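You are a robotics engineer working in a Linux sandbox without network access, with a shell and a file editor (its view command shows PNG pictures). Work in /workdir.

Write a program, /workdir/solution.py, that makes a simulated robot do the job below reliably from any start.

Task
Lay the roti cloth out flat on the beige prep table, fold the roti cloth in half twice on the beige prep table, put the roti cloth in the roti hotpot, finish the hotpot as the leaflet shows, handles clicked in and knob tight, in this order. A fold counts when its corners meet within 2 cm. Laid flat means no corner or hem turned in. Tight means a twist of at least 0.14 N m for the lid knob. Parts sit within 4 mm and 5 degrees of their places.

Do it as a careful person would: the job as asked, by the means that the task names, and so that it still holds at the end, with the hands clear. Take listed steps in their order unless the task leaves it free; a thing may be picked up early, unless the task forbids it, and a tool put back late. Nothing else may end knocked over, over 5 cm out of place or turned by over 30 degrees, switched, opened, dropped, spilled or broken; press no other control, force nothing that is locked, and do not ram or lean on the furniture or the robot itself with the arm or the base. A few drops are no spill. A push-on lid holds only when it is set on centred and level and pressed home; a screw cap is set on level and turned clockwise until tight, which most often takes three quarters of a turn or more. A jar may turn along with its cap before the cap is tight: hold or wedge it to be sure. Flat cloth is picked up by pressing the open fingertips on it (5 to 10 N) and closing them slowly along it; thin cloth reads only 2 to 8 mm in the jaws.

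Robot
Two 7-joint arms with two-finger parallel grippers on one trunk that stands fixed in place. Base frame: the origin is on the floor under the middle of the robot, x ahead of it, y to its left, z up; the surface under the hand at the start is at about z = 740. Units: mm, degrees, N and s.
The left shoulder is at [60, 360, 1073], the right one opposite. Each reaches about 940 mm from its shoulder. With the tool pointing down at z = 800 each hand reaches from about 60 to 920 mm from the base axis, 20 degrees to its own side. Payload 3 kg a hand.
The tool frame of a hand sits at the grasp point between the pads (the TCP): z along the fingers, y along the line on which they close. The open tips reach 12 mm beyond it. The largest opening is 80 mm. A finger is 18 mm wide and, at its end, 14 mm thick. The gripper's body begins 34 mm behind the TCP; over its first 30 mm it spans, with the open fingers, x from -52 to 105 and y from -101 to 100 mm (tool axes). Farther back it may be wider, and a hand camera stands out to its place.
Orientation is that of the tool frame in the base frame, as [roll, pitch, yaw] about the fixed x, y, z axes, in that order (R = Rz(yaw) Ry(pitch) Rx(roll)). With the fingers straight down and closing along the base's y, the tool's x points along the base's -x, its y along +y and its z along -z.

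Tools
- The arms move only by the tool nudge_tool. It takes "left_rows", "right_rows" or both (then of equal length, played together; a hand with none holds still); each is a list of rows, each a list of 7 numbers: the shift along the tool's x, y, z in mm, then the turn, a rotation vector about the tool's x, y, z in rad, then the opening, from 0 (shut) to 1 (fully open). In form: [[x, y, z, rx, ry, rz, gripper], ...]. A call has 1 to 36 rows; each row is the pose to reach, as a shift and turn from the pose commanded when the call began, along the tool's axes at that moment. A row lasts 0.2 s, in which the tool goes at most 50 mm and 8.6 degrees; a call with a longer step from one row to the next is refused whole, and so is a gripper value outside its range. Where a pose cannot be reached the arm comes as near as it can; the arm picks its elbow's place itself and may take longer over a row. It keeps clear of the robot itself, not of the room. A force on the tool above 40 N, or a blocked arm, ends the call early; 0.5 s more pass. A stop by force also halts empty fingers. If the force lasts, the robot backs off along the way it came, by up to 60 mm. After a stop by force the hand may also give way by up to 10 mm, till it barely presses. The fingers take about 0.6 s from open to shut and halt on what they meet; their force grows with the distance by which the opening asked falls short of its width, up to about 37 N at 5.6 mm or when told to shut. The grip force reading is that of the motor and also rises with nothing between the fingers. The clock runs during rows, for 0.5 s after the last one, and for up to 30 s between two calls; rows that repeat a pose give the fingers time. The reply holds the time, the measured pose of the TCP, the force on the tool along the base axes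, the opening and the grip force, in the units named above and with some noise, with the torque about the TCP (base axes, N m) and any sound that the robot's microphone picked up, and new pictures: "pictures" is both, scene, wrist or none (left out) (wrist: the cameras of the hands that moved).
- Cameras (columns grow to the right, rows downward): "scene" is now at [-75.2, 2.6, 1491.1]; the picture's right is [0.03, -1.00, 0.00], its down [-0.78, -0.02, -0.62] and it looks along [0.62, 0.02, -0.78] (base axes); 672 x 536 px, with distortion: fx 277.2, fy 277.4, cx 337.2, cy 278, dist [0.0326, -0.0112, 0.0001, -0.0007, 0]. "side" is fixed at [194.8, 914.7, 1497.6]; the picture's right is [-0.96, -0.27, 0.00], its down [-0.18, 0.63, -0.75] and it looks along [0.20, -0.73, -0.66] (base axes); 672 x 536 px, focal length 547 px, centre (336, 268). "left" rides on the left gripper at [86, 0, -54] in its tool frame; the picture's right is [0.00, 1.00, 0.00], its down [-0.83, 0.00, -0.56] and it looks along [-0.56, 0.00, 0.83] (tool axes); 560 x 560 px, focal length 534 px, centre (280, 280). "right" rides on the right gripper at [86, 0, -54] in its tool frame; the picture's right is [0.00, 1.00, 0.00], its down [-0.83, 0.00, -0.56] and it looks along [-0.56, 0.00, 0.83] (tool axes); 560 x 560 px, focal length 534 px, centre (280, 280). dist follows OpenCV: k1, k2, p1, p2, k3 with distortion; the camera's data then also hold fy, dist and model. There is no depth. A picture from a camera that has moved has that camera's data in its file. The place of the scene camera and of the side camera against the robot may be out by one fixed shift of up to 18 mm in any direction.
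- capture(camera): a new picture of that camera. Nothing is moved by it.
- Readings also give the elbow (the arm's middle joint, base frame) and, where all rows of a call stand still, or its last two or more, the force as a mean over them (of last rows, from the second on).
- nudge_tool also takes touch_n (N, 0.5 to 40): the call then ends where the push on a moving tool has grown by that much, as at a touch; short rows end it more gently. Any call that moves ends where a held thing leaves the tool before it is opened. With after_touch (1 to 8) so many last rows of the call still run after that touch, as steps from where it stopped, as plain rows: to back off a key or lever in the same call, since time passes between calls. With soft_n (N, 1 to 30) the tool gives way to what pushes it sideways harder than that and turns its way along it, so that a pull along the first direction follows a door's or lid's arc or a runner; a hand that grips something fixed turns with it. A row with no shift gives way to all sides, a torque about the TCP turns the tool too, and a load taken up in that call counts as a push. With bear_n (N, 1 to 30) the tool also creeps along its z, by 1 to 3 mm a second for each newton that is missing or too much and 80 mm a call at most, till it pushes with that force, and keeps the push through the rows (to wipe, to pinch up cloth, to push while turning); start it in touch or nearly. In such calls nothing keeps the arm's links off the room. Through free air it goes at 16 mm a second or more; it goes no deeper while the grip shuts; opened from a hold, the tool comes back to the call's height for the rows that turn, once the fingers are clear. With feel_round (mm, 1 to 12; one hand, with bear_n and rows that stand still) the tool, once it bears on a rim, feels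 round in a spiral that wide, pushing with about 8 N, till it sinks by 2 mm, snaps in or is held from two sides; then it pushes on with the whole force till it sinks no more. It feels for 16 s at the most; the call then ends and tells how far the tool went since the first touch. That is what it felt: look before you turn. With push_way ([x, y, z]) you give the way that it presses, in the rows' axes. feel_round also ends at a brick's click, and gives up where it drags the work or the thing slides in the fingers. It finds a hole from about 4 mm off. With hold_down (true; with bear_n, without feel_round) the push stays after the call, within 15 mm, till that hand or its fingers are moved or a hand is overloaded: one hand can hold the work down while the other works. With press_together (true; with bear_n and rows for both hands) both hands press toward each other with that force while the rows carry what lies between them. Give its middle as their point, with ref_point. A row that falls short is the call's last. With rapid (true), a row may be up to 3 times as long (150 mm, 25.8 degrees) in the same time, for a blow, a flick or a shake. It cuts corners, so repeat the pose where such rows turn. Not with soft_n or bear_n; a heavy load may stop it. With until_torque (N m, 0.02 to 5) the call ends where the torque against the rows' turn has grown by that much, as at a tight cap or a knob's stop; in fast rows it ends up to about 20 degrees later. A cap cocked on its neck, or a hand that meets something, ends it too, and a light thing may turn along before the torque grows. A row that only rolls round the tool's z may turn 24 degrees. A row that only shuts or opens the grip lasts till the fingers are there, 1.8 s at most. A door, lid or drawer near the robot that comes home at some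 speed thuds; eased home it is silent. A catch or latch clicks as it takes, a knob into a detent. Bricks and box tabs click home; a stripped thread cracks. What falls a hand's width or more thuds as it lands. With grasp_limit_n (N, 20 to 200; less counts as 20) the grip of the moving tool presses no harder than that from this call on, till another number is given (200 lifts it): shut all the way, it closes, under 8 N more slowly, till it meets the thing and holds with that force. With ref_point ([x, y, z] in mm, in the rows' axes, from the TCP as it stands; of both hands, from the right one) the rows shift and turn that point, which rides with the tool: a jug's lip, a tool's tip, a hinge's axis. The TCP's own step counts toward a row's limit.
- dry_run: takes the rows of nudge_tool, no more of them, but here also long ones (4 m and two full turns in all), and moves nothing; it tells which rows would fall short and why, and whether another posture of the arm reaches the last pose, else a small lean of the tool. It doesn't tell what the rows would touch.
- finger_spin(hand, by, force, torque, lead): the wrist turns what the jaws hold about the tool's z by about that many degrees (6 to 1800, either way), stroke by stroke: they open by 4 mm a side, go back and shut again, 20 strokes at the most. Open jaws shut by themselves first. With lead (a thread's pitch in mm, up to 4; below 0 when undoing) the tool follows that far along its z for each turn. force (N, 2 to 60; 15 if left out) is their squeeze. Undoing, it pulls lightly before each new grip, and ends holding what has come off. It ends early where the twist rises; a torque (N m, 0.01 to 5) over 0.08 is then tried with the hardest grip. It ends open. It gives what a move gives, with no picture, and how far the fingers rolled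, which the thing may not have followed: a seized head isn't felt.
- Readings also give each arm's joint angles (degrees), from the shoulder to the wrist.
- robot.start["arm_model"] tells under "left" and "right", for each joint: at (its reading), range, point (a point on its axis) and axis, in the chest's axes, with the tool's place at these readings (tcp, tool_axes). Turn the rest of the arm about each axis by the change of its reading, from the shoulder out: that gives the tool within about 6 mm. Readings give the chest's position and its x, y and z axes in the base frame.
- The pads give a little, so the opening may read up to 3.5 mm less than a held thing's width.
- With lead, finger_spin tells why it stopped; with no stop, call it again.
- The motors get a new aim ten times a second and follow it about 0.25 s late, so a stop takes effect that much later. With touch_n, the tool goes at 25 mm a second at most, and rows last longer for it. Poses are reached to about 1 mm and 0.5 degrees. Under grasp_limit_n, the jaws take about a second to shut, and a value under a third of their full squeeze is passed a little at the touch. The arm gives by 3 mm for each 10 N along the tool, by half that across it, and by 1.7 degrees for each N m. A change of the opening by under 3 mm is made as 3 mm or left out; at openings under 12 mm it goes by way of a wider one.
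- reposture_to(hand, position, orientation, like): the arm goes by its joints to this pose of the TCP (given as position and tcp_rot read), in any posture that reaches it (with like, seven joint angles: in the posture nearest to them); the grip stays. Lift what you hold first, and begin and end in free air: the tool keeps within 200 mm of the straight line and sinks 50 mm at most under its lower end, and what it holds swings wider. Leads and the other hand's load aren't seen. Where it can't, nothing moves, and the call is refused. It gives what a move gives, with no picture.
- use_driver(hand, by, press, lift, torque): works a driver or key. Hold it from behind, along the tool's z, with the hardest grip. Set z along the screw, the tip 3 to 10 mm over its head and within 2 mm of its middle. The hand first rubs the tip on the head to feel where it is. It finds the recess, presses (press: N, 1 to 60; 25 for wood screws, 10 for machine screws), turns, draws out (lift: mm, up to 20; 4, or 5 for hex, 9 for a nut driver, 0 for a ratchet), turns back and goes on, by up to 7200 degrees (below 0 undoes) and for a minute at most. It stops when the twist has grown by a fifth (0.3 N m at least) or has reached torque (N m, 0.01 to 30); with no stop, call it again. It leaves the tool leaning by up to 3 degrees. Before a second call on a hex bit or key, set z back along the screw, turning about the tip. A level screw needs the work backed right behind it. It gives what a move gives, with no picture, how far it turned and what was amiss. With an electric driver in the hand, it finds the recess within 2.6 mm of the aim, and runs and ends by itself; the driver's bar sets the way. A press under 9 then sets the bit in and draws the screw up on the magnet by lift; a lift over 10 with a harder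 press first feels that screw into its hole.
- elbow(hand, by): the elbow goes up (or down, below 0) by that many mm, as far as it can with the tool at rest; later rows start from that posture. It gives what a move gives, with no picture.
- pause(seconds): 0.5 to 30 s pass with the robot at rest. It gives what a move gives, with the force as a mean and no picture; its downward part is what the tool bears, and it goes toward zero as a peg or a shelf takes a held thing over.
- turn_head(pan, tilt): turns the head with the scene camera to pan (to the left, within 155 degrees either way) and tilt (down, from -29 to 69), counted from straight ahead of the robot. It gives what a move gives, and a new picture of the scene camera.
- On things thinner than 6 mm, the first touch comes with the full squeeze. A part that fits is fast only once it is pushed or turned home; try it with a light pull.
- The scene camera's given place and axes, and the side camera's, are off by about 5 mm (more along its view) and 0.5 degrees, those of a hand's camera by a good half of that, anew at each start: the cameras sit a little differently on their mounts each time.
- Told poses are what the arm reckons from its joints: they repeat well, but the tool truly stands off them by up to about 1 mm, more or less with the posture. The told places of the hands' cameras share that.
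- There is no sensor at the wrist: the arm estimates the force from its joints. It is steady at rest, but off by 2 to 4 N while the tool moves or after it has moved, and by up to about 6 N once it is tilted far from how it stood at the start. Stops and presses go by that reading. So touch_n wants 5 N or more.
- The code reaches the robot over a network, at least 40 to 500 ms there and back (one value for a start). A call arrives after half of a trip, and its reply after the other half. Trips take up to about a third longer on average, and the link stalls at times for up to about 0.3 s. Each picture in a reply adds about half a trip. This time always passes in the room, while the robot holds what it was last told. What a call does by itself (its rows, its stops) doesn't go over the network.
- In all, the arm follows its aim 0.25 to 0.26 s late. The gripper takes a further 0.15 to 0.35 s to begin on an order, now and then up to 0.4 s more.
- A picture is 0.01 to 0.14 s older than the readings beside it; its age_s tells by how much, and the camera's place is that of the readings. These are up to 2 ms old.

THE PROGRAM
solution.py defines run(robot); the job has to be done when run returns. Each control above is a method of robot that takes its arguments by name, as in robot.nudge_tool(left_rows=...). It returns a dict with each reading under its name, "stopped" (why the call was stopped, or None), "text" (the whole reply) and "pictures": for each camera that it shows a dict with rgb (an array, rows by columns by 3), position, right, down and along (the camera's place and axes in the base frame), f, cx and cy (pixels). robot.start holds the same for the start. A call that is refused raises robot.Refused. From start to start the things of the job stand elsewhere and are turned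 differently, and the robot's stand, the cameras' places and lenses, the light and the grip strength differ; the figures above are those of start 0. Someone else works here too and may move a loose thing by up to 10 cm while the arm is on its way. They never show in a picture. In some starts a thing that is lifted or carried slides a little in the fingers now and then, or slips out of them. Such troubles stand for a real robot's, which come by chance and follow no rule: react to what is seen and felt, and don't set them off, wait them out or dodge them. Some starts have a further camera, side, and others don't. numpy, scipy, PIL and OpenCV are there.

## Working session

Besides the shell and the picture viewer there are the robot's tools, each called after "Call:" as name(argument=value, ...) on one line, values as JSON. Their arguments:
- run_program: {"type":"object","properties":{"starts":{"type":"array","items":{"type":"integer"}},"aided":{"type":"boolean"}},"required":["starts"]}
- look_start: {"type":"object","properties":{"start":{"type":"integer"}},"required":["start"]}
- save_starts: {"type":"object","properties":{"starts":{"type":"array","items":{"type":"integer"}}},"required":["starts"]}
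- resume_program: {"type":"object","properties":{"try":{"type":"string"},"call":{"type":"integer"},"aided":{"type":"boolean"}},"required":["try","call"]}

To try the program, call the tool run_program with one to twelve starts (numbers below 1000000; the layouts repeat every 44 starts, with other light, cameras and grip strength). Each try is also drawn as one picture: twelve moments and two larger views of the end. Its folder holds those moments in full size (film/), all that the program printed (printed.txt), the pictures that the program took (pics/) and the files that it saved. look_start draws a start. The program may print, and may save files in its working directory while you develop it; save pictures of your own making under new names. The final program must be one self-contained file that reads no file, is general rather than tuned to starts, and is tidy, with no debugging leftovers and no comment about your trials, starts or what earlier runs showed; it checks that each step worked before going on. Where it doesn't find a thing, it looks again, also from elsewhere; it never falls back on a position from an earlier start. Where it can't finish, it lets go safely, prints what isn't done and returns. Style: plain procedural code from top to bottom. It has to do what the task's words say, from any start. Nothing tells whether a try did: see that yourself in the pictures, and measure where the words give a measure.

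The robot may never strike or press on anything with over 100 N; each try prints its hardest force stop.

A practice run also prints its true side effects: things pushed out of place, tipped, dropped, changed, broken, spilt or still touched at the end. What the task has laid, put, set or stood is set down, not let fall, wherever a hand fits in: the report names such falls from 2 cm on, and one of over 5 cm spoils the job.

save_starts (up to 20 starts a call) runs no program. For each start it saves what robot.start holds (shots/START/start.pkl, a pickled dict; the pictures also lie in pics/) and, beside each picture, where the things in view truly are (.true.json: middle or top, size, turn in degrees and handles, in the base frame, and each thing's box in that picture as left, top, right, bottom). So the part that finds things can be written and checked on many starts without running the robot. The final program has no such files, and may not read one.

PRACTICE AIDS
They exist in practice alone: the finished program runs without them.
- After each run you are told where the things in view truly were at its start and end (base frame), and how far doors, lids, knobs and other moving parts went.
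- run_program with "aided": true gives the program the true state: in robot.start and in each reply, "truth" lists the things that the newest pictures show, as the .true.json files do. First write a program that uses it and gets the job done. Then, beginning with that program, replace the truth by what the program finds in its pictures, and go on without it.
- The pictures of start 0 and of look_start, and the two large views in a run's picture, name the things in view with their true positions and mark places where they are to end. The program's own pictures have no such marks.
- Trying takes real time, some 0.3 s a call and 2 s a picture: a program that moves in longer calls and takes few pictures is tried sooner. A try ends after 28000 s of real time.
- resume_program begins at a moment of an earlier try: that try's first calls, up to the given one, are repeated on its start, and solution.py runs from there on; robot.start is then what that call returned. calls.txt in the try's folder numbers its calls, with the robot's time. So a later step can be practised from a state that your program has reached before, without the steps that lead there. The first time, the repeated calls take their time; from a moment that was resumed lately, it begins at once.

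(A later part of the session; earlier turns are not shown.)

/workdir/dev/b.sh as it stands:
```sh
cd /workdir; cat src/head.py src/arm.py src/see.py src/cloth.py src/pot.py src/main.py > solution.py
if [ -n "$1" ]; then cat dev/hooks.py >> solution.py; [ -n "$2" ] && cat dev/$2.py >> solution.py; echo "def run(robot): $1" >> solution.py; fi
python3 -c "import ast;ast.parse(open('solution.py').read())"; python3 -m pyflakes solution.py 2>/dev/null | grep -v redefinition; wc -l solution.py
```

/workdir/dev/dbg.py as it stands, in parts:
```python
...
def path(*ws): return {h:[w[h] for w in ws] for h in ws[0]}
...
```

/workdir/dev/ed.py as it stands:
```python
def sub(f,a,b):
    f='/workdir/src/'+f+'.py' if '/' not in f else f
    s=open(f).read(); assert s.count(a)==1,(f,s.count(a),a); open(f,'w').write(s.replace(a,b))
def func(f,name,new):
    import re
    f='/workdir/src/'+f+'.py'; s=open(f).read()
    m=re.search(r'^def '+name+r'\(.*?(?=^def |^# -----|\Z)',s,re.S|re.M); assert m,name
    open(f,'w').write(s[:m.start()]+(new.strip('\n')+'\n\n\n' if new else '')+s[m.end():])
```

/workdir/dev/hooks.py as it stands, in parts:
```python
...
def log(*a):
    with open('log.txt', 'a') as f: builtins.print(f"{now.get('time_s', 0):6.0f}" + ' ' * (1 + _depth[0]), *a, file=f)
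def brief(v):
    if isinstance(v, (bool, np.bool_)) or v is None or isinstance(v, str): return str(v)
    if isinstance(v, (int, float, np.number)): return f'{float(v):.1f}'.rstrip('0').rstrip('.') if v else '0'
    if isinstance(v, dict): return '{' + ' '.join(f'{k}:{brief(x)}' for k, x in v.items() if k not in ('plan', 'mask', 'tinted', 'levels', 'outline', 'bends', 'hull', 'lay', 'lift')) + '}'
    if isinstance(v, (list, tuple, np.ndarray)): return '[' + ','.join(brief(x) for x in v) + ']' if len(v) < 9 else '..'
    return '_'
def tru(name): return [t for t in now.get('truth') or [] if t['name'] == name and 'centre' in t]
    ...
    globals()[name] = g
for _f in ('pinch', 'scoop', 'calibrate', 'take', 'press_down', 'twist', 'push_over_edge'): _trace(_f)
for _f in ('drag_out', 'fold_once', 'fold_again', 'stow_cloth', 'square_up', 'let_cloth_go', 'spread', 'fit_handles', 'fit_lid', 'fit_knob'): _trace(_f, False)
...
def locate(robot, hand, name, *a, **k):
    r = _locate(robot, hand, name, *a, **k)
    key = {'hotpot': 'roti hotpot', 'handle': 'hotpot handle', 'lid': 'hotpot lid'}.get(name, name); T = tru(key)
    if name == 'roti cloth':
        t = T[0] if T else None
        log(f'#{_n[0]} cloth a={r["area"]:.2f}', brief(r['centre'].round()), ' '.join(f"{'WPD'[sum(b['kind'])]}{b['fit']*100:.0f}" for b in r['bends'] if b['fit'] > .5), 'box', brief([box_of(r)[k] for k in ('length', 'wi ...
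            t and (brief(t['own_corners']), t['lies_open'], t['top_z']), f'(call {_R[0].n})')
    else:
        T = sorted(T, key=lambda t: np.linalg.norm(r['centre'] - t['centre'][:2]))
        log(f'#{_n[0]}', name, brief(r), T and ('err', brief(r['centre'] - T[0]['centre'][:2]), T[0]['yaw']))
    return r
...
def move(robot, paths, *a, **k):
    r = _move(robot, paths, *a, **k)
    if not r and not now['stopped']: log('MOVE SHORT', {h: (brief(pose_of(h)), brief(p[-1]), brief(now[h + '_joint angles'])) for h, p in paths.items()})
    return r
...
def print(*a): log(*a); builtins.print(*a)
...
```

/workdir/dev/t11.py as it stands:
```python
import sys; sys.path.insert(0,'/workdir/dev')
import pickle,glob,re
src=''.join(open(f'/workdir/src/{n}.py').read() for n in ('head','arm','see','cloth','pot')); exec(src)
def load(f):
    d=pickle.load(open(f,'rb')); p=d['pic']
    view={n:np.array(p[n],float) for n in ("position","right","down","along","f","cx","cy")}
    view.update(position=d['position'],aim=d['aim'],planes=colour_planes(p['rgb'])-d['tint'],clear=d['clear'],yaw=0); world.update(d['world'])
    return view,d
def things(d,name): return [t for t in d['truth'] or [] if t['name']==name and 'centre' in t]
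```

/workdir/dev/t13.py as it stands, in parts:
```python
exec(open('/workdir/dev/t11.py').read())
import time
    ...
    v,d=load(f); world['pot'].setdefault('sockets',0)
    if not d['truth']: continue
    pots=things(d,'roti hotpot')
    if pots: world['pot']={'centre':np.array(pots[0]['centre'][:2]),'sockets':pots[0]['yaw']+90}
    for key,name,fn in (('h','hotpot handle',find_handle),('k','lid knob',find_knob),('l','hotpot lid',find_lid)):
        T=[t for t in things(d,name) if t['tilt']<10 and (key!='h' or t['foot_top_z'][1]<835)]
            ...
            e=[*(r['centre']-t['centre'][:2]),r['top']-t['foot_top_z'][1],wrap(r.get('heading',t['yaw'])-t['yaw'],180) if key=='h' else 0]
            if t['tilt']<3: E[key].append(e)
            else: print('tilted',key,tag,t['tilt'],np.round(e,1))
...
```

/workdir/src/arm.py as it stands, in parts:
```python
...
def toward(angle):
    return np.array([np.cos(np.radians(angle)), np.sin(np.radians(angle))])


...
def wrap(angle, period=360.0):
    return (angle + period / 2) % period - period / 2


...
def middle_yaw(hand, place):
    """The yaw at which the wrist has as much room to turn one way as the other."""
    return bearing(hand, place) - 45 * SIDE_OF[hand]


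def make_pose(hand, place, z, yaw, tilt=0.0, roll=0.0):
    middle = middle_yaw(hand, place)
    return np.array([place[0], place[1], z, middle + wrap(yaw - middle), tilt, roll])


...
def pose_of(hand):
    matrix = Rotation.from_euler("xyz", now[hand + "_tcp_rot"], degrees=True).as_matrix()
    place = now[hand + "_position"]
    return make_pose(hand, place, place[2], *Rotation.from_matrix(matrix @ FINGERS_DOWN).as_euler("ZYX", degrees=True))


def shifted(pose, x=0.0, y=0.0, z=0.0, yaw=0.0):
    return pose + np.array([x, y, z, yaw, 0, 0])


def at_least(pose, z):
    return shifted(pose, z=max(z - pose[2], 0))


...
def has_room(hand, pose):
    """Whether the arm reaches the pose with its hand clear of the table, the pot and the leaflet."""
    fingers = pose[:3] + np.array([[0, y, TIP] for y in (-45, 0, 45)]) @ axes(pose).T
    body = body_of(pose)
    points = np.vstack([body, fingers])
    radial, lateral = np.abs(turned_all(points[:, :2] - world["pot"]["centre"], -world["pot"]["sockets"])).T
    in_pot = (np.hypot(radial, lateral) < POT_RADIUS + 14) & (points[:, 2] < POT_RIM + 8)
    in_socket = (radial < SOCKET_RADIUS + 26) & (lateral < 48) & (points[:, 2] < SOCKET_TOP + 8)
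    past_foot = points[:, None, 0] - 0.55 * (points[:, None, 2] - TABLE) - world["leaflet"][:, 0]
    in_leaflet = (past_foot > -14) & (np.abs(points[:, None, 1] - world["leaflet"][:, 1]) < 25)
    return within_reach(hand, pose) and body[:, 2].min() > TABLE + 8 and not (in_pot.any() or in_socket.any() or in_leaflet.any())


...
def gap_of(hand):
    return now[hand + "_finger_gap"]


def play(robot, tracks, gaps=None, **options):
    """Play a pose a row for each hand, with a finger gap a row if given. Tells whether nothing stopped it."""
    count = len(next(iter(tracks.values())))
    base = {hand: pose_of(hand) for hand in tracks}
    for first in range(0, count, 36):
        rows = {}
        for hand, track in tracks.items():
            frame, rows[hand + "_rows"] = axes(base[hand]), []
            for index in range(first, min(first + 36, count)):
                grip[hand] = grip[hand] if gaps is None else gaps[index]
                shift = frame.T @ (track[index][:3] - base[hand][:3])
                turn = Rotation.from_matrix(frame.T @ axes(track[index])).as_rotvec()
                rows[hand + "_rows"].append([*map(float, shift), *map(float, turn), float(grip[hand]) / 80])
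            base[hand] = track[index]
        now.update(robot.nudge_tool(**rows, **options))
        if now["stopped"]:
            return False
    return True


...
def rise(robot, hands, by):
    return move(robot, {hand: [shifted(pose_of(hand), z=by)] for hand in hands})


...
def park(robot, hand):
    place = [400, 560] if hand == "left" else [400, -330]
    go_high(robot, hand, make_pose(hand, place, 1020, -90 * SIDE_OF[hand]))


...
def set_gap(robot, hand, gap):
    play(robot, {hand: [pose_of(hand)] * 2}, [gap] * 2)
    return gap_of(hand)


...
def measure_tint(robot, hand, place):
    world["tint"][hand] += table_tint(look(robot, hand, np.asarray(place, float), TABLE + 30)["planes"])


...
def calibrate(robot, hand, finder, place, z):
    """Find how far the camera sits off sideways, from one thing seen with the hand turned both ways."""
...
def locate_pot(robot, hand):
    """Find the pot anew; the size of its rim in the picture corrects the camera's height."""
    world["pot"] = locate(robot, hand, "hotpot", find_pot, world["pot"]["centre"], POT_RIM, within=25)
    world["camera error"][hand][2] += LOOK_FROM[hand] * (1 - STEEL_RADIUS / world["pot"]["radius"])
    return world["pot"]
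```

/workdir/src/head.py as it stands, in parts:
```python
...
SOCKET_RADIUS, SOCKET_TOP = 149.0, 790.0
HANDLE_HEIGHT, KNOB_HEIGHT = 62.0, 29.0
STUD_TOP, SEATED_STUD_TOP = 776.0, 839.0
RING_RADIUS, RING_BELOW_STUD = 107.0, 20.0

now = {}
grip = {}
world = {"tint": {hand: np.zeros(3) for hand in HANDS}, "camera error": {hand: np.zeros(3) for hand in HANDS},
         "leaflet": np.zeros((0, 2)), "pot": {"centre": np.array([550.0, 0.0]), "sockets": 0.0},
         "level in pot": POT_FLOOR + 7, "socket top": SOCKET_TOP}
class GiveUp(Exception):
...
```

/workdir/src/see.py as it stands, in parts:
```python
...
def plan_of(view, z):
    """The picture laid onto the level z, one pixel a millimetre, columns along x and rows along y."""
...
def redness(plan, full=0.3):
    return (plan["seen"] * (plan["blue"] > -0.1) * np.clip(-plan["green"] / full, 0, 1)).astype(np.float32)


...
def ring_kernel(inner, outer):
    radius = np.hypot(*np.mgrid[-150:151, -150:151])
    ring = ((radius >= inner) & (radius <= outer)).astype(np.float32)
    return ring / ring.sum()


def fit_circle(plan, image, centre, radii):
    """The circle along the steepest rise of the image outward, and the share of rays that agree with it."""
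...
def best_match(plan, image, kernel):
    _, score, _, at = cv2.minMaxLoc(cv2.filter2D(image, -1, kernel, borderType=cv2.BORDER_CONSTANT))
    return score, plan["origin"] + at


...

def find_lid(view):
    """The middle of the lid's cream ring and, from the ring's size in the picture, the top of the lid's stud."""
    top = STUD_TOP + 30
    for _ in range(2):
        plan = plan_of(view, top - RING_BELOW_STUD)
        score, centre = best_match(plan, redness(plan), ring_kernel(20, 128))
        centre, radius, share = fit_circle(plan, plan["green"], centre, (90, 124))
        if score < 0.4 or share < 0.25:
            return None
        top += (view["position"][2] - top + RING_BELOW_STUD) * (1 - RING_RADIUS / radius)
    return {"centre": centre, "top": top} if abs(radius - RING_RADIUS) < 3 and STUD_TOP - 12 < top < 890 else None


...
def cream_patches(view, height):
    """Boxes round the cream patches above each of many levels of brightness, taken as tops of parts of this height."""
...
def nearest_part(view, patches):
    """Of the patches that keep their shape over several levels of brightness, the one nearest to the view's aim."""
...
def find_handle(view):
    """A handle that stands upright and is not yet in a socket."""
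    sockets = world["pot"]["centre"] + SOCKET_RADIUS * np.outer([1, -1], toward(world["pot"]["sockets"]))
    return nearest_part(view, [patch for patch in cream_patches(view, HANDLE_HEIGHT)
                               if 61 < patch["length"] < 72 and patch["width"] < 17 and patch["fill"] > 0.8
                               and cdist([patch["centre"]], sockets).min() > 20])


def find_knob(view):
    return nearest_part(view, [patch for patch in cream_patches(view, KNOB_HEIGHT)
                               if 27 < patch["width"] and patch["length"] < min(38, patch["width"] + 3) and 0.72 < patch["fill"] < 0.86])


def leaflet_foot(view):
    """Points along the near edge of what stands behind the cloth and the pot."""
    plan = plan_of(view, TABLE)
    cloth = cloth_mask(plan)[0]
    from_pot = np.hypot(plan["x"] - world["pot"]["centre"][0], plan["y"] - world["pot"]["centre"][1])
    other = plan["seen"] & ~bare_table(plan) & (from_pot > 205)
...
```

```bash
cd /workdir; python3 - <<'E'
import sys; sys.path.insert(0,'/workdir/dev')
from ed import *
func('see','find_lid','''
def find_lid(view):
    """The middle of the lid's cream ring and, from the ring's size in the picture, the top of the lid's stud."""
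    for level in np.linspace(STUD_TOP, SEATED_STUD_TOP, 4) - RING_BELOW_STUD:
        plan = plan_of(view, level)
        score, centre = best_match(plan, redness(plan), ring_kernel(20, 128))
        centre, radius, share = fit_circle(plan, plan["green"], centre, (96, 119))
        if score > 0.4 and share > 0.35 and abs(radius - RING_RADIUS) < 4:
            camera, scale = view["position"], RING_RADIUS / radius
            return {"centre": camera[:2] + scale * (centre - camera[:2]), "top": camera[2] + scale * (level - camera[2]) + RING_BELOW_STUD}
    return None
''')
sub('head','RING_BELOW_STUD = 107.0','RING_BELOW_STUD = 106.8')
E
sed -i "s/    if not d\['truth'\]: continue/    if not d['truth'] or '001_' in f: continue/; s/            if t\['tilt'\]<3: E\[key\].append(e)/            if np.abs(e[:2]).max()>1.8 or abs(e[2])>4: print('big',key,tag,np.round(e,1))\n            if t['tilt']<3: E[key].append(e)/" dev/t13.py
(python3 dev/t13.py 'runs/068_*/*.pkl' > /tmp/a.txt &  python3 dev/t13.py 'runs/066_start1*/*.pkl' > /tmp/b.txt; wait); cat /tmp/a.txt /tmp/b.txt
cat > dev/t14.py <<'E'
exec(open('/workdir/dev/t11.py').read())
v,d=load(glob.glob('runs/068_start47/018_*')[0]); t=things(d,'lid knob')[0]
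for p in cream_patches(v,29):
    if np.linalg.norm(p['centre']-t['centre'][:2])<10: print({k:np.round(x,2) for k,x in p.items()})
cv2.imwrite('dev/v.png',cv2.resize(d['pic']['rgb'][180:380,180:380,::-1],None,fx=2,fy=2))
E
python3 dev/t14.py
```

```text
tilted h 068_start44:010 180 [-1.  -0.1 -4.  -0.3]
big h 068_start44:015 [-0.2 -0.1  7.   0.1]
MISS k 068_start44:023 [(80, 769.0)]
MISS k 068_start44:024 [(88, 769.0)]
MISS k 068_start44:025 [(111, 769.0)]
big h 068_start45:008 [-2.8  0.5 -2.   0. ]
big h 068_start45:010 [ -1.7  -5.5 -15.   -0. ]
tilted h 068_start45:010 13 [ -1.7  -5.5 -15.   -0. ]
big h 068_start45:013 [-1.1  0.5 -7.   0. ]
tilted k 068_start45:019 180 [-1.2  0.5  1.   0. ]
big l 068_start45:022 [-2.3  1.2 -1.4  0. ]
big l 068_start45:024 [ -2.3   2.2 -11.4   0. ]
tilted l 068_start45:024 3 [ -2.3   2.2 -11.4   0. ]
big k 068_start46:019 [-1.1 -2.5  0.   0. ]
big k 068_start46:020 [-0.9 -1.9  0.   0. ]
MISS h 068_start46:024 [(33, 809.0)]
FALSE l 068_start46:024 [ 447. -455.] [423.0, -476.0, 797.0]
MISS h 068_start46:025 [(107, 809.0)]
big l 068_start46:025 [ 10.7  -1.8 -90.2   0. ]
tilted l 068_start46:025 21 [ 10.7  -1.8 -90.2   0. ]
MISS h 068_start46:026 [(82, 809.0)]
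FALSE l 068_start46:026 [ 439. -459.] [423.0, -476.0, 797.0]
MISS k 068_start47:018 [(23, 769.0)]
big k 068_start47:019 [ 0.6 -2.1  0.   0. ]
big l 068_start47:024 [ -4.6   0.6 -27.    0. ]
tilted l 068_start47:024 8 [ -4.6   0.6 -27.    0. ]
MISS k 068_start49:014 [(105, 773.0)]
MISS k 068_start49:015 [(45, 773.0)]
MISS k 068_start49:016 [(89, 773.0)]
MISS k 068_start49:017 [(2, 773.0)]
MISS k 068_start49:018 [(41, 773.0)]
MISS k 068_start50:024 [(121, 769.0)]
big k 068_start53:020 [-0.5 -2.7  0.   0. ]
tilted k 068_start53:020 180 [-0.5 -2.7  0.   0. ]
h 18 mean [-0.72  0.02 -1.78 -0.1 ] sd [0.69 0.4  2.42 0.37] max [2.8 0.8 7.  0.9]
k 13 mean [-0.37 -0.64  0.54  0.  ] sd [0.78 0.97 0.5  0.  ] max [1.5 2.5 1.  0. ]
l 11 mean [-0.67  0.16  0.23  0.  ] sd [0.72 0.65 1.32 0.  ] max [2.3 1.2 3.1 0. ]
h 15 mean [-0.06  0.15 -2.    0.01] sd [0.7  0.5  0.   0.46] max [1.5 1.1 2.  1. ]
k 7 mean [-0.11 -0.17  1.    0.  ] sd [0.55 0.65 0.   0.  ] max [0.9 1.2 1.  0. ]
l 15 mean [-0.14 -0.07 -0.22  0.  ] sd [0.8  0.68 0.86 0.  ] max [1.4 1.3 1.7 0. ]
{'centre': array([ 551.72, -183.09]), 'top': np.float64(769.0), 'fill': np.float64(0.78), 'length': np.float64(31.82), 'width': np.float64(29.7), 'heading': np.float64(135.0)}
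{'centre': array([ 551.47, -183.34]), 'top': np.float64(769.0), 'fill': np.float64(0.75), 'length': np.float64(31.82), 'width': np.float64(28.99), 'heading': np.float64(135.0)}
{'centre': array([ 551.47, -184.34]), 'top': np.float64(769.0), 'fill': np.float64(0.74), 'length': np.float64(31.0), 'width': np.float64(28.0), 'heading': np.float64(180.0)}
{'centre': array([ 552.12, -185.64]), 'top': np.float64(769.0), 'fill': np.float64(0.72), 'length': np.float64(31.25), 'width': np.float64(26.26), 'heading': np.float64(8.53)}
{'centre': array([ 552.41, -186.59]), 'top': np.float64(769.0), 'fill': np.float64(0.73), 'length': np.float64(30.54), 'width': np.float64(23.96), 'heading': np.float64(7.77)}
{'centre': array([ 552.27, -187.62]), 'top': np.float64(769.0), 'fill': np.float64(0.74), 'length': np.float64(29.76), 'width': np.float64(21.37), 'heading': np.float64(9.46)}
{'centre': array([ 551.9 , -188.03]), 'top': np.float64(769.0), 'fill': np.float64(0.71), 'length': np.float64(29.42), 'width': np.float64(19.28), 'heading': np.float64(5.19)}
```

```bash
cd /workdir; grep -E '#|END' runs/068_start45/log.txt | cut -c1-170; cat > dev/t14.py <<'E'
exec(open('/workdir/dev/t11.py').read())
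old={}; exec(''.join(open(f'/workdir/old/src_068/{n}.py').read() for n in ('head','arm','see')),old)
D=[];H=[]
for f in sorted(glob.glob('runs/06[68]_*/00[4-9]_*.pkl')+glob.glob('runs/06[68]_*/01[0-2]_*.pkl')):
    v,d=load(f); world['pot'].setdefault('sockets',0)
    if '_g.' in f:
        a,b=find_knob(v),old['find_knob'](v)
        P=plan_of(v,773); c,r,s=fit_circle(P,-P['light'],a['centre'],(12,22))
        D.append([*(a['centre']-b['centre']),*(c-b['centre']),r,s])
    elif any(np.linalg.norm(t['centre'][:2]-v['aim'])<12 and t['foot_top_z'][1]==809 for t in things(d,'hotpot handle')):
        a,b=find_handle(v),old['find_handle'](v); H.append(a['centre']-b['centre'])
for X in (D,H): X=np.array(X); print(len(X),X.mean(0).round(2),X.std(0).round(2),np.abs(X).max(0).round(2))
E
python3 dev/t14.py
```

```text
    10  #2 handle tray {centre:[504.4,-398]} ('err', '[-1.6,-1]', -90.0)
    13  #3 lid knob {centre:[443.8,-398.1] size:[29.4,28.7] heading:94.3} ('err', '[-2.2,-1.1]', -90.0)
    28  #6 hotpot {centre:[569.8,-145.9] sockets:178.5 radius:127} ('err', '[-2.2,0.1]', -91.0)
    34   #8 handle {centre:[555.8,-396.8] size:[65.5,11.4] heading:89.7} ('err', '[-2.2,0.2]', -90.0)
    57   #13 handle {centre:[492.1,-397.1] size:[65.8,11.1] heading:89.9} ('err', '[-0.9,-0.1]', -90.0)
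    80   #17 lid knob {centre:[444.3,-396.4] size:[29.8,29.1] heading:93.8} ('err', '[-0.7,0.6]', -90.0)
   108   #22 lid {centre:[610.7,-683.8] radius:106.4} ('err', '[-2.3,1.2]', 37.0)
   135  END cpu 5 {left:[0,0,0] right:[-1.4,0.3,-1.2]}
40 [ 0.13 -0.39  0.08 -0.35 17.56  0.93] [0.22 0.29 0.19 0.28 0.2  0.04] [ 0.53  0.93  0.4   0.86 18.    1.  ]
32 [-0.22  0.34] [0.21 0.25] [0.74 0.79]
```

```bash
cd /workdir; python3 - <<'E'
import sys; sys.path.insert(0,'/workdir/dev')
from ed import *
func('see','find_knob','''
def find_knob(view):
    knob = nearest_part(view, [patch for patch in cream_patches(view, KNOB_HEIGHT)
                               if 25 < patch["width"] and patch["length"] < min(38, patch["width"] + 5) and 0.7 < patch["fill"] < 0.86])
    if knob is not None:
        plan = plan_of(view, knob["top"])
        centre, _, share = fit_circle(plan, -plan["light"], knob["centre"], (12, 22))
        knob["centre"] = centre if share > 0.6 else knob["centre"]
    return knob
''')
sub('arm','(points[:, 2] < SOCKET_TOP + 8)','(points[:, 2] < world["socket top"] + 8)')
sub('arm','''    now.update(robot.nudge_tool(**rows, **options))''','''    now.update(robot.nudge_tool(**rows, **options))''')
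sub('head','''HANDLE_HEIGHT, KNOB_HEIGHT = 62.0, 29.0''','''HANDLE_HEIGHT, FITTED_HANDLE_TOP, KNOB_HEIGHT, SET_KNOB_TOP = 62.0, 844.0, 29.0, 862.5''')
sub('head','''
now = {}''','''GRIPS = {"handle": {"below top": 6, "gap": 36, "width": 11.5, "carried at": 877},
         "lid": {"below top": -3, "gap": 25, "width": 5.3, "carried at": 895},
         "knob": {"below top": 5.5, "gap": 54, "width": 35, "carried at": 880}}

now = {}''')
E
cat > src/pot.py <<'E'
# ---------------------------------------------------------------- finishing the hotpot

def holds_part(name):
    return grip["right"] == 0 and abs(gap_of("right") - GRIPS[name]["width"]) < 2.5


def feel_down(robot, pose):
    """Lower the right hand toward a pose till it touches something, and give the height at which it ends."""
    move(robot, {"right": [pose]}, step=8, touch_n=9)
    return pose_of("right")[2]


def press_down(robot, force, **options):
    """Press what the right hand holds straight down, and give the height at which the hand ends."""
    play(robot, {"right": [pose_of("right")] * 10}, bear_n=force, **options)
    return pose_of("right")[2]


def let_part_go(robot, name):
    set_gap(robot, "right", GRIPS[name]["gap"])
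    rise(robot, ["right"], 60)


def wrist_yaw(place, yaw):
    """Of the two yaws that give the same grip, the one that leaves the right wrist more room."""
    middle = middle_yaw("right", place)
    return middle + wrap(yaw - middle, 180)


def take(robot, name, likely):
    """Find a part and grip it from above with the right hand. Gives the pose in which it was gripped."""
    finder = {"handle": find_handle, "lid": find_lid, "knob": find_knob}[name]
    for _ in range(4):
        part = locate(robot, "right", name, finder, likely, STUD_TOP)
        likely = part["centre"]
        yaws = {"handle": [part.get("heading")], "lid": [middle_yaw("right", likely)], "knob": [0, 30, -30, 60, -60, 90]}[name]
        poses = [make_pose("right", likely, part["top"] - GRIPS[name]["below top"], wrist_yaw(likely, yaw) + half)
                 for yaw in yaws for half in (0, 180)]
        pose = next((pose for pose in poses if has_room("right", pose)), poses[0])
        if move(robot, {"right": [at_least(pose, 890), shifted(pose, z=24)]}, gap=GRIPS[name]["gap"]) and feel_down(robot, pose) < pose[2] + 3:
            set_gap(robot, "right", 0)
            if holds_part(name):
                return pose_of("right")
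        let_part_go(robot, name)
    raise GiveUp(f"the {name} can't be gripped")


def carry(robot, name, to):
    """Lift the held part clear of the things and take it level to above a pose. Tells whether it is still held."""
    start, level = pose_of("right"), GRIPS[name]["carried at"]
    return (move(robot, {"right": [at_least(start, level)]}, step=15)
            and move(robot, {"right": [at_least(to, level)]}, step=25, hold=1) and holds_part(name))


def fit_part(robot, name, likely, goal, seat):
    """Take a part to its goal and seat it. If it slips out or doesn't go in, find it anew and try again."""
    for _ in range(5):
        pose = goal(robot)
        home = take(robot, name, likely)
        if carry(robot, name, pose) and seat(robot, pose) and holds_part(name):
            return
        if holds_part(name) and carry(robot, name, home):
            feel_down(robot, shifted(home, z=-2))
        likely = pose_of("right")[:2]
        let_part_go(robot, name)
    raise GiveUp(f"the {name} doesn't go in")


def check_right_camera(robot):
    beside_pot = world["pot"]["centre"] + [-40, -290]
    measure_tint(robot, "right", beside_pot)
    world["tray"] = locate(robot, "right", "handle tray", find_tray, beside_pot, STUD_TOP, within=60)["centre"]
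    knob = locate(robot, "right", "knob", find_knob, world["tray"] - [60, 0], STUD_TOP, within=30)
    world["knob"] = calibrate(robot, "right", find_knob, knob["centre"], STUD_TOP)


def handle_goal(robot, side):
    pot = locate_pot(robot, "right")
    socket = side + wrap(pot["sockets"] - side, 180)
    place = pot["centre"] + SOCKET_RADIUS * toward(socket)
    return make_pose("right", place, FITTED_HANDLE_TOP - 7, wrist_yaw(place, socket + 90))


def seat_handle(robot, pose):
    if not -6 < feel_down(robot, shifted(pose, z=-10)) - pose[2] < 18:
        return False
    for force in (24, 30):
        if "snap" not in now["text"] and press_down(robot, force) > pose[2] + 6.5 and "snap" not in now["text"]:
            rise(robot, ["right"], 6)
            press_down(robot, force, feel_round=3)
    return "snap" in now["text"] or abs(pose_of("right")[2] - pose[2]) < 6.5


def fit_handles(robot):
    check_right_camera(robot)
    far_side = 90 + wrap(world["pot"]["sockets"] - 90, 180)
    for side in (far_side, far_side + 180):
        fit_part(robot, "handle", world["tray"] + [20, 0], lambda robot: handle_goal(robot, side), seat_handle)
        let_part_go(robot, "handle")
    world["socket top"] = FITTED_HANDLE_TOP


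def lid_goal(robot):
    centre = locate_pot(robot, "right")["centre"]
    return make_pose("right", centre, SEATED_STUD_TOP + 3, middle_yaw("right", centre))


def seat_lid(robot, pose):
    if not -6 < feel_down(robot, shifted(pose, z=-10)) - pose[2] < 16:
        return False
    return press_down(robot, 8) < pose[2] + 1.5 or press_down(robot, 10, feel_round=4) < pose[2] + 6


def fit_lid(robot):
    fit_part(robot, "lid", world["tray"] + [30, -280], lid_goal, seat_lid)
    let_part_go(robot, "lid")
    world["level in pot"] = SEATED_STUD_TOP - RING_BELOW_STUD + 3
    for _ in range(3):
        lid = locate(robot, "right", "lid", find_lid, world["pot"]["centre"], SEATED_STUD_TOP - RING_BELOW_STUD)
        if lid["top"] < SEATED_STUD_TOP + 3 and np.linalg.norm(lid["centre"] - world["pot"]["centre"]) < 5:
            return
        pose = take(robot, "lid", lid["centre"])
        pose = make_pose("right", world["pot"]["centre"], SEATED_STUD_TOP + 3, pose[3])
        if carry(robot, "lid", pose):
            seat_lid(robot, pose)
        let_part_go(robot, "lid")
    raise GiveUp("the lid doesn't sit in the pot")


def knob_goal(robot):
    centre = locate(robot, "right", "lid", find_lid, world["pot"]["centre"], SEATED_STUD_TOP - RING_BELOW_STUD)["centre"]
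    world["stud"] = make_pose("right", centre, SET_KNOB_TOP - GRIPS["knob"]["below top"], middle_yaw("right", centre))
    return world["stud"]


def seat_knob(robot, pose):
    if not -5 < feel_down(robot, shifted(pose, z=-9)) - pose[2] < 14:
        return False
    return press_down(robot, 8) < pose[2] + 1.5 or press_down(robot, 8, feel_round=3) < pose[2] + 4.5


def regrip_knob(robot, pose):
    """Open the fingers, turn the hand back to a pose over the knob and shut them again."""
    set_gap(robot, "right", 50)
    start, above = shifted(pose_of("right"), z=7), shifted(pose, z=7)
    play(robot, {"right": np.linspace(start, above, int(abs(above[3] - start[3]) / 20) + 2)})
    move(robot, {"right": [pose]}, step=8)
    set_gap(robot, "right", 0)
    if not holds_part("knob"):
        raise GiveUp("the knob has left the stud")


def twist(robot, by, step, **options):
    """Turn the right hand clockwise while it bears down, and give the torque that it then feels."""
    start = pose_of("right")
    angles = np.concatenate([np.linspace(0, by, int(by / step) + 2)[1:], [by] * 3])
    play(robot, {"right": [shifted(start, yaw=-angle) for angle in angles]}, bear_n=18, **options)
    return now["right_torque"][2]


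def felt_twist(robot):
    """The mean torque over a few short turns, as a single reading is coarse."""
    return np.mean([twist(robot, 6, 4) for _ in range(4)])


def fit_knob(robot):
    """Screw the knob on. The hand bears down all the while, so that lid and pot hold against the twist."""
    fit_part(robot, "knob", world["knob"], knob_goal, seat_knob)
    wound_back = shifted(world["stud"], z=-1.5, yaw=135)
    regrip_knob(robot, wound_back)
    loose = [felt_twist(robot)]
    for _ in range(10):
        twist(robot, 230, 23, until_torque=0.3)
        torque = felt_twist(robot)
        if torque > np.median(loose) + 0.2 and felt_twist(robot) > np.median(loose) + 0.2:
            return let_part_go(robot, "knob")
        loose.append(torque)
        regrip_knob(robot, wound_back)
    raise GiveUp("the knob doesn't come tight")


E
cat > dev/x4.py <<'E'
def state(robot):
    now.update(robot.capture(camera='scene'))
    return [(n[-3:], brief(t['centre']), t['yaw'], t['tilt']) for n in ('lid knob', 'hotpot lid', 'roti hotpot') for t in tru(n)]
_felt = felt_twist
def felt_twist(robot):
    r = _felt(robot); log('felt', round(r, 3), 'z', brief(pose_of('right')[2]), 'yaw', round(pose_of('right')[3]), *(state(robot) if now.get('truth') else ())); return r
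def assembly(robot):
    now.update(robot.capture(camera='scene')); t = tru('roti hotpot')[0]; world['pot'] = {'centre': np.array(t['centre'][:2]), 'sockets': t['yaw'] + 90}
    world['level in pot'] = 752.0
    park(robot, 'left'); fit_handles(robot); fit_lid(robot); fit_knob(robot); park(robot, 'right'); log('finished')
E
sed -i "s/for _f in ('pinch', 'scoop', 'calibrate', 'take', 'press_down', 'twist', 'push_over_edge')/for _f in ('pinch', 'scoop', 'calibrate', 'take', 'press_down', 'feel_down', 'carry', 'push_over_edge')/; s/'lid': 'hotpot lid'}/'lid': 'hotpot lid', 'knob': 'lid knob'}/" dev/hooks.py
sh dev/b.sh "dev(robot, assembly)" x4
```

```text
1303 solution.py
```

Call:
run_program(starts=[46,50,12,10], aided=true)

```text
start 46: the program ran to its end; ended at 325 s after 137 calls; force stops 0; side effects: none; picture: runs/069_start46/film.png
truly, at the start (base frame, mm): roti cloth middle [456.0, 64.0, 763.0], its own corners [[363.0, 93.0, 741.0], [482.0, 95.0, 741.0], [580.0, 89.0, 741.0], [436.0, -8.0, 798.0]], 29% lying open; beige prep table top [645.0, -180.0, 740.0], turned -90.0 degrees; roti hotpot top [498.0, -133.0, 752.0], turned -164.0 degrees; roti hotpot middle [498.0, -133.0, 775.0], turned -164.0 degrees; hotpot lid middle [427.0, -714.0, 758.0], turned 55.0 degrees; lid knob middle [385.0, -400.0, 758.0], turned -90.0 degrees; hotpot handle middle [433.0, -400.0, 778.0], turned -90.0 degrees; hotpot handle middle [497.0, -400.0, 778.0], turned -90.0 degrees; handle tray middle [445.0, -400.0, 750.0], turned -90.0 degrees
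truly, at the end (base frame, mm): roti cloth middle [458.0, 63.0, 762.0], its own corners [[363.0, 92.0, 741.0], [482.0, 95.0, 741.0], [604.0, 54.0, 741.0], [456.0, 5.0, 814.0]], 29% lying open; beige prep table top [645.0, -180.0, 740.0], turned -90.0 degrees; roti hotpot top [499.0, -129.0, 752.0], turned -170.0 degrees; roti hotpot middle [499.0, -129.0, 775.0], turned -170.0 degrees; hotpot lid middle [499.0, -128.0, 821.0], turned 125.0 degrees; lid knob middle [499.0, -128.0, 845.0], turned -24.0 degrees; hotpot handle middle [481.0, 26.0, 826.0], turned -173.0 degrees; hotpot handle middle [526.0, -276.0, 813.0], turned -170.0 degrees; handle tray middle [445.0, -400.0, 750.0], turned -90.0 degrees

start 50: the program ran to its end; ended at 407 s after 152 calls; force stops 0; side effects: none; picture: runs/069_start50/film.png
truly, at the start (base frame, mm): roti cloth middle [505.0, 249.0, 751.0], its own corners [[406.0, 242.0, 741.0], [496.0, 288.0, 741.0], [640.0, 293.0, 741.0], [596.0, 192.0, 747.0]], 31% lying open; beige prep table top [645.0, -30.0, 740.0], turned -90.0 degrees; roti hotpot top [486.0, 68.0, 752.0], turned 100.0 degrees; roti hotpot middle [486.0, 68.0, 775.0], turned 100.0 degrees; hotpot lid middle [401.0, -535.0, 758.0], turned -125.0 degrees; lid knob middle [343.0, -213.0, 758.0], turned -96.0 degrees; hotpot handle middle [391.0, -218.0, 778.0], turned -96.0 degrees; hotpot handle middle [455.0, -225.0, 778.0], turned -96.0 degrees; handle tray middle [403.0, -219.0, 750.0], turned -96.0 degrees; hotpot leaflet middle [809.0, 116.0, 873.0], turned -82.0 degrees
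truly, at the end (base frame, mm): roti cloth middle [505.0, 249.0, 751.0], its own corners [[406.0, 242.0, 741.0], [496.0, 288.0, 741.0], [640.0, 293.0, 741.0], [596.0, 192.0, 747.0]], 31% lying open; roti hotpot top [459.0, 62.0, 752.0], turned 94.0 degrees; roti hotpot middle [459.0, 62.0, 775.0], turned 94.0 degrees; hotpot lid middle [443.0, -38.0, 828.0], turned -93.0 degrees; lid knob middle [343.0, -210.0, 758.0], turned -105.0 degrees; hotpot handle middle [310.0, 51.0, 813.0], turned -86.0 degrees; hotpot handle middle [608.0, 73.0, 813.0], turned -86.0 degrees; handle tray middle [403.0, -219.0, 750.0], turned -96.0 degrees
GiveUp the knob doesn't go in

start 12: the program ran to its end; ended at 272 s after 133 calls; force stops 0; side effects: none; picture: runs/069_start12/film.png
truly, at the start (base frame, mm): roti cloth middle [462.0, 198.0, 756.0], its own corners [[377.0, 229.0, 741.0], [458.0, 263.0, 741.0], [615.0, 233.0, 741.0], [445.0, 137.0, 741.0]], 36% lying open; beige prep table top [695.0, -130.0, 740.0], turned -90.0 degrees; roti hotpot top [531.0, -64.0, 752.0], turned 64.0 degrees; roti hotpot middle [531.0, -64.0, 775.0], turned 64.0 degrees; hotpot lid middle [551.0, -644.0, 758.0], turned 173.0 degrees; lid knob middle [429.0, -354.0, 758.0], turned -80.0 degrees; hotpot handle middle [476.0, -346.0, 778.0], turned -80.0 degrees; hotpot handle middle [539.0, -334.0, 778.0], turned -80.0 degrees; handle tray middle [488.0, -343.0, 750.0], turned -80.0 degrees; hotpot leaflet middle [859.0, 13.0, 873.0], turned -94.0 degrees
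truly, at the end (base frame, mm): roti cloth middle [462.0, 198.0, 756.0], its own corners [[377.0, 229.0, 741.0], [458.0, 263.0, 741.0], [615.0, 233.0, 741.0], [445.0, 137.0, 741.0]], 36% lying open; beige prep table top [695.0, -130.0, 740.0], turned -90.0 degrees; roti hotpot top [534.0, -66.0, 752.0], turned 64.0 degrees; roti hotpot middle [534.0, -66.0, 775.0], turned 64.0 degrees; hotpot lid middle [536.0, -66.0, 821.0], turned -140.0 degrees; lid knob middle [536.0, -66.0, 845.0], turned -17.0 degrees; hotpot handle middle [400.0, 0.0, 813.0], turned -116.0 degrees; hotpot handle middle [668.0, -131.0, 813.0], turned -117.0 degrees; handle tray middle [488.0, -343.0, 750.0], turned -80.0 degrees

start 10: the program ran to its end; ended at 259 s after 133 calls; force stops 0; side effects: none; picture: runs/069_start10/film.png
truly, at the start (base frame, mm): roti cloth middle [548.0, 149.0, 754.0], its own corners [[430.0, 142.0, 741.0], [539.0, 191.0, 741.0], [687.0, 211.0, 741.0], [540.0, 94.0, 741.0]], 36% lying open; beige prep table top [695.0, -130.0, 740.0], turned -90.0 degrees; roti hotpot top [540.0, -53.0, 752.0], turned -99.0 degrees; roti hotpot middle [540.0, -53.0, 775.0], turned -99.0 degrees; hotpot lid middle [486.0, -624.0, 758.0], turned 178.0 degrees; lid knob middle [412.0, -356.0, 758.0], turned -87.0 degrees; hotpot handle middle [460.0, -353.0, 778.0], turned -87.0 degrees; hotpot handle middle [523.0, -350.0, 778.0], turned -87.0 degrees; handle tray middle [472.0, -352.0, 750.0], turned -87.0 degrees
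truly, at the end (base frame, mm): roti cloth middle [548.0, 149.0, 754.0], its own corners [[430.0, 142.0, 741.0], [539.0, 191.0, 741.0], [687.0, 211.0, 741.0], [540.0, 94.0, 741.0]], 35% lying open; beige prep table top [695.0, -130.0, 740.0], turned -90.0 degrees; roti hotpot top [542.0, -54.0, 752.0], turned -99.0 degrees; roti hotpot middle [542.0, -54.0, 775.0], turned -99.0 degrees; hotpot lid middle [545.0, -53.0, 821.0], turned -129.0 degrees; lid knob middle [545.0, -53.0, 845.0], turned -21.0 degrees; hotpot handle middle [690.0, -76.0, 813.0], turned -99.0 degrees; hotpot handle middle [395.0, -31.0, 813.0], turned -99.0 degrees; handle tray middle [472.0, -352.0, 750.0], turned -87.0 degrees
```

```bash
cd /workdir; for s in 46 50; do echo == $s; grep -vE 'calibrate|#[0-9] ' runs/069_start$s/log.txt | sed 's/stopped in row//; s/(right hand)//; s/; the commanded pose is now the measured one//; s/gaps [0-9.]* /g /; s/(call [0-9]*)//' | tr -s ' ' | cut -c1-150 | awk '/->/{printf "%s", substr($0,index($0,"->")-1); next}{printf "\n%s",$0}' | head -75; done
```

```text
== 46

 4 reposture left [22.8,-36.7,-51.5,149,-32.5,60.1,-95] [-15.4,-23.9,-15,150.6,-7.5,52.7,-114.8]
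 6 fit_handles  -> [383.9,-400.1] g 80.0
 32 take handle [463.7,-403] 
 42 feel_down [432.3,-399.9,801,90,0,0]  -> 801.4 g 35.8 -> [431.9,-399.9,801.5,90,0.1,-0.2] g 11.4
 46 carry handle [457.6,10.1,837,15.8,0,0]  -> True g 11.4
 53 feel_down [457.6,10.1,827,15.8,0,0] 
 53 !! 5 : the force on the tool changed by as much as was asked; the commanded pose now lies on the row's line, as far along as the tool got  -> 851.3 g 11.4
 55 press_down 24  -> 848.1 g 11.4
 59 press_down 24 
 59 !! heard: snap 10 : it sank and bears again, or is held from two sides  -> 836.6 g 11.4
 72 take handle [463.7,-403] 
 79 #11 handle {centre:[496.2,-400.2] top:807 heading:90} ('err', '[-0.8,-0.2]', -90.0)
 83 feel_down [496.2,-400.2,801,90,0,0]  -> 801 g 36.0 -> [496.2,-399.9,801.1,89.8,0,0] g 11.3
 86 carry handle [535.8,-277,837,15,0,0]  -> True g 11.4
 92 feel_down [535.8,-277,827,15,0,0] 
 92 !! 7 : the force on the tool changed by as much as was asked; the commanded pose now lies on the row's line, as far along as the tool got  -> 837.5 g 11.4
 95 press_down 24 
 95 !! heard: snap  -> 836.3 g 11.4
 102 fit_lid 
 108 #12 hotpot {centre:[497.2,-133] sockets:105 radius:127.4} ('err', '[0.2,0]', -165.0)
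 108 take lid [473.7,-683] 
 115 #14 lid {centre:[426.1,-713.8] top:778} ('err', '[-0.9,0.2]', 55.0)
 120 feel_down [426.1,-713.8,781,1,0,0]  -> 781.1 g 24.6 -> [426,-714.2,781.1,0.7,0.2,-0.1] g 4.9
 124 carry lid [497.2,-133,842,72.4,0,0]  -> True g 4.9
 133 feel_down [497.2,-133,832,72.4,0,0] 
 133 !! 9 : the force on the tool changed by as much as was asked; the commanded pose now lies on the row's line, as far along as the tool got  -> 843.7 g 4.9
 136 press_down 8  -> 843.7 g 4.9
 139 press_down 10  -> 842.6 g 5.1
 166 #15 lid {centre:[497,-131.6] top:840.8} ('err', '[0,-0.6]', 132.0)
 166 fit_knob 
 168 #16 lid {centre:[496.9,-131.5] top:841.1} ('err', '[-0.1,-0.5]', 132.0)
 168 take knob [383.9,-400.1] 
 173 #17 knob {centre:[384.2,-400.2] top:774 heading:90.5} ('err', '[-0.8,-0.2]', -90.0)
 178 feel_down [384.2,-400.2,768.5,0,0,0]  -> 769.4 g 54.0 -> [384.2,-400.4,768.7,0,0.2,0] g 34.8
 182 carry knob [496.9,-131.5,857,72.6,0,0]  -> True g 34.8
 188 feel_down [496.9,-131.5,848,72.6,0,0] 
 188 !! 5 : the force on the tool changed by as much as was asked; the commanded pose now lies on the row's line, as far along as the tool got  -> 857.5 g 34.8
 191 press_down 8  -> 857.5 g 34.8
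 209 felt 0.082 z 855.7 yaw 183 ('nob', '[498,-130,847]', -41.0, 0) ('lid', '[498,-130,821]', 131.0, 0) ('pot', '[499,-133,775]', -168.0, 0)
 224 felt 0.118 z 854.9 yaw -71 ('nob', '[498,-130,847]', 65.0, 0) ('lid', '[498,-130,821]', 131.0, 0) ('pot', '[499,-132,775]', -169.0, 0)
 246 felt 0.005 z 855.4 yaw -47 ('nob', '[498,-130,846]', 172.0, 0) ('lid', '[498,-130,821]', 131.0, 0) ('pot', '[499,-132,775]', -169.0, 0)
 269 felt 0.135 z 854.4 yaw -47 ('nob', '[499,-130,845]', -83.0, 0) ('lid', '[499,-130,821]', 131.0, 0) ('pot', '[498,-132,775]', -169.0, 0)
 291 felt 0.235 z 855.2 yaw -47 ('nob', '[499,-130,845]', 24.0, 0) ('lid', '[499,-130,821]', 131.0, 0) ('pot', '[498,-132,775]', -169.0, 0)
 300 !! 3 : the torque grew by the amount asked 
 308 !! heard: pop 
 310 felt 0.49 z 852.1 yaw 145 ('nob', '[499,-128,845]', -16.0, 0) ('lid', '[499,-128,821]', 133.0, 0) ('pot', '[499,-130,775]', -169.0, 0)
 318 felt 0.77 z 850.5 yaw 121 ('nob', '[499,-128,845]', -24.0, 0) ('lid', '[499,-128,821]', 125.0, 0) ('pot', '[499,-130,775]', -170.0, 0)
 325 finished
 325 END cpu 8 {left:[0,0,0] right:[-2.8,0.9,-1.6]}== 50

 3 fit_handles  -> [343.5,-213.5] g 79.9
 26 take handle [425.2,-219.6] 
 35 feel_down [454.7,-225,801,83.7,0,0]  -> 801.6 g 35.9 -> [454.2,-224.8,801.6,83.7,-0.3,0.1] g 11.3
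 38 carry handle [632.6,94.5,837,100.2,0,0]  -> True g 11.3
 44 feel_down [632.6,94.5,827,100.2,0,0] 
 44 !! 7 : the force on the tool changed by as much as was asked; the commanded pose now lies on the row's line, as far along as the tool got  -> 838.4 g 11.3
 47 press_down 24 
 47 !! heard: snap  -> 835.9 g 11.6
 53 MOVE SHORT {'right': ('[632.3,94.5,880.2,100.2,0.2,0.1]', '[634.9,95.7,896.7,100.7,-0.2,-0.4]', '[34.7,44.9,5,80.1,-4.4,55.3,-59.4]')}
 58 take handle [425.2,-219.6] 
 63 #11 handle {centre:[391.1,-218.2] top:807 heading:83.8} ('err', '[0.1,-0.2]', -96.0)
 66 feel_down [391.1,-218.2,801,83.8,0,0]  -> 800.5 g 36.2 -> [390.6,-218.3,800.5,83.6,0.2,-0.2] g 11.3
 69 carry handle [342.5,39.9,837,100.8,0,0]  -> True g 11.3
 74 feel_down [342.5,39.9,827,100.8,0,0] 
 74 !! 8 : the force on the tool changed by as much as was asked; the commanded pose now lies on the row's line, as far along as the tool got  -> 836.8 g 11.3
 77 press_down 24 
 77 !! heard: snap  -> 835.5 g 11.3
 83 fit_lid 
 88 #12 hotpot {centre:[489.1,67.9] sockets:10.5 radius:127.4} ('err', '[0.1,-0.1]', 101.0)
 88 take lid [435.2,-499.6] 
 94 #14 lid {centre:[401.1,-535.3] top:776.6} ('err', '[0.1,-0.3]', -125.0)
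 98 feel_down [401.1,-535.3,779.6,17.8,0,0]  -> 779.8 g 25.4 -> [401.6,-536.2,779.8,17.7,-0.1,-0.1] g 5.1
 101 carry lid [489.1,67.9,842,89.9,0,0]  -> True g 5.1
 110 feel_down [489.1,67.9,832,89.9,0,0] 
 110 !! 9 : the force on the tool changed by as much as was asked; the commanded pose now lies on the row's line, as far along as the tool got  -> 842.4 g 5.1
 113 press_down 8  -> 842.4 g 5.1
 124 #15 lid {centre:[489.3,67.3] top:839.3} ('err', '[0.3,-0.7]', -53.0)
 124 fit_knob 
 126 #16 lid {centre:[489.6,67] top:839.4} ('err', '[0.6,-1]', -53.0)
 126 take knob [343.5,-213.5] 
 130 reposture right [-8.9,-52.1,56.7,153.7,7.6,68.5,-83.6] [49.5,-28.7,1.4,152.3,-30.1,76.3,-49.3]
 132 #17 knob {centre:[343.2,-213] top:774 heading:88} ('err', '[0.2,-0]', -96.0)
 137 feel_down [343.2,-213,768.5,0,0,0]  -> 768.7 g 54.0 -> [343.6,-212.6,768.7,-0.2,-0.2,-0.1] g 34.8
 141 carry knob [489.6,67,857,89.8,0,0]  -> True g 33.5
 147 feel_down [489.6,67,848,89.8,0,0] 
 147 !! 4 : the force on the tool changed by as much as was asked; the commanded pose now lies on the row's line, as far along as the tool got  -> 866.9 g 33.5
 149 press_down 8  -> 866.9 g 33.5
 151 press_down 8  -> 866.5 g 33.5
 168 carry knob [343.6,-212.6,768.7,-0.2,-0.2,-0.1]  -> True g 33.5
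 172 feel_down [343.6,-212.6,766.7,-0.2,-0.2,-0.1] 
 172 !! 15 : the force on the tool changed by as much as was asked; the commanded pose now lies on the row's line, as far along as the tool got  -> 781.2 g 33.5
 190 #19 lid {centre:[440.8,-34.5] top:846.5} ('err', '[0.8,-0.5]', -88.0)
 190 take knob [344.5,-211.8] 
 193 #20 knob {centre:[344.8,-212.1] top:774 heading:19.4} ('err', '[0.8,-0.1]', -105.0)
 199 feel_down [344.8,-212.1,768.5,0,0,0]  -> 769.4 g 53.5 -> [344.9,-211.3,769.4,0,-0.2,0.4] g 34.0
 202 carry knob [440.8,-34.5,857,85.5,0,0]  -> True g 34.0
 208 feel_down [440.8,-34.5,848,85.5,0,0] 
 208 !! 3 : the force on the tool changed by as much as was asked; the commanded pose now lies on the row's line, as far along as the tool got  -> 865.4 g 34.0
 209 press_down 8  -> 865.4 g 34.0
 212 press_down 8  -> 865.3 g 34.0
 229 carry knob [344.9,-211.3,769.4,0,-0.2,0.4]  -> True g 34.0
 233 feel_down [344.9,-211.3,767.4,0,-0.2,0.4] 
 233 !! 16 : the force on the tool changed by as much as was asked; the commanded pose now lies on the row's line, as far along as the tool got  -> 769.6 g 34.0
 251 #22 lid {centre:[445.6,-37.3] top:846.9} ('err', '[0.6,-0.3]', -87.0)
 251 take knob [344.3,-211.4] 
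 254 #23 knob {centre:[344.3,-211.4] top:774 heading:147.1} ('err', '[0.3,-0.4]', -105.0)
 259 feel_down [344.3,-211.4,768.5,0,0,0]  -> 768 g 54.0 -> [343.9,-211.8,768.6,0.1,-0.2,0.5] g 34.0
 263 carry knob [445.6,-37.3,857,84.9,0,0]  -> True g 34.0
 268 feel_down [445.6,-37.3,848,84.9,0,0] 
 268 !! 3 : the force on the tool changed by as much as was asked; the commanded pose now lies on the row's line, as far along as the tool got  -> 869.5 g 34.0
 270 press_down 8  -> 869 g 34.0
 272 press_down 8  -> 864.5 g 34.0
 289 carry knob [343.9,-211.8,768.6,0.1,-0.2,0.5]  -> True g 34.0
 294 feel_down [343.9,-211.8,766.6,0.1,-0.2,0.5] 
 294 !! 16 : the force on the tool changed by as much as was asked; the commanded pose now lies on the row's line, as far along as the tool got  -> 768.8 g 34.0
 312 #25 lid {centre:[444.6,-37.1] top:846.8} ('err', '[0.6,-0.1]', -90.0)
 312 take knob [343.4,-211.2] 
 316 #26 knob {centre:[343.3,-210.7] top:774 heading:118.1} ('err', '[0.3,0.3]', -105.0)
 322 feel_down [343.3,-210.7,768.5,0,0,0]  -> 768.8 g 54.0 -> [342.1,-210.8,768.7,0.2,0,0.1] g 34.0
 325 carry knob [444.6,-37.1,857,85,0,0]  -> True g 34.0
 330 feel_down [444.6,-37.1,848,85,0,0] 
 330 !! 3 : the force on the tool changed by as much as was asked; the commanded pose now lies on the row's line, as far along as the tool got  -> 869.3 g 34.0
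 332 press_down 8  -> 868.6 g 34.0
 334 press_down 8  -> 864.2 g 34.0
```

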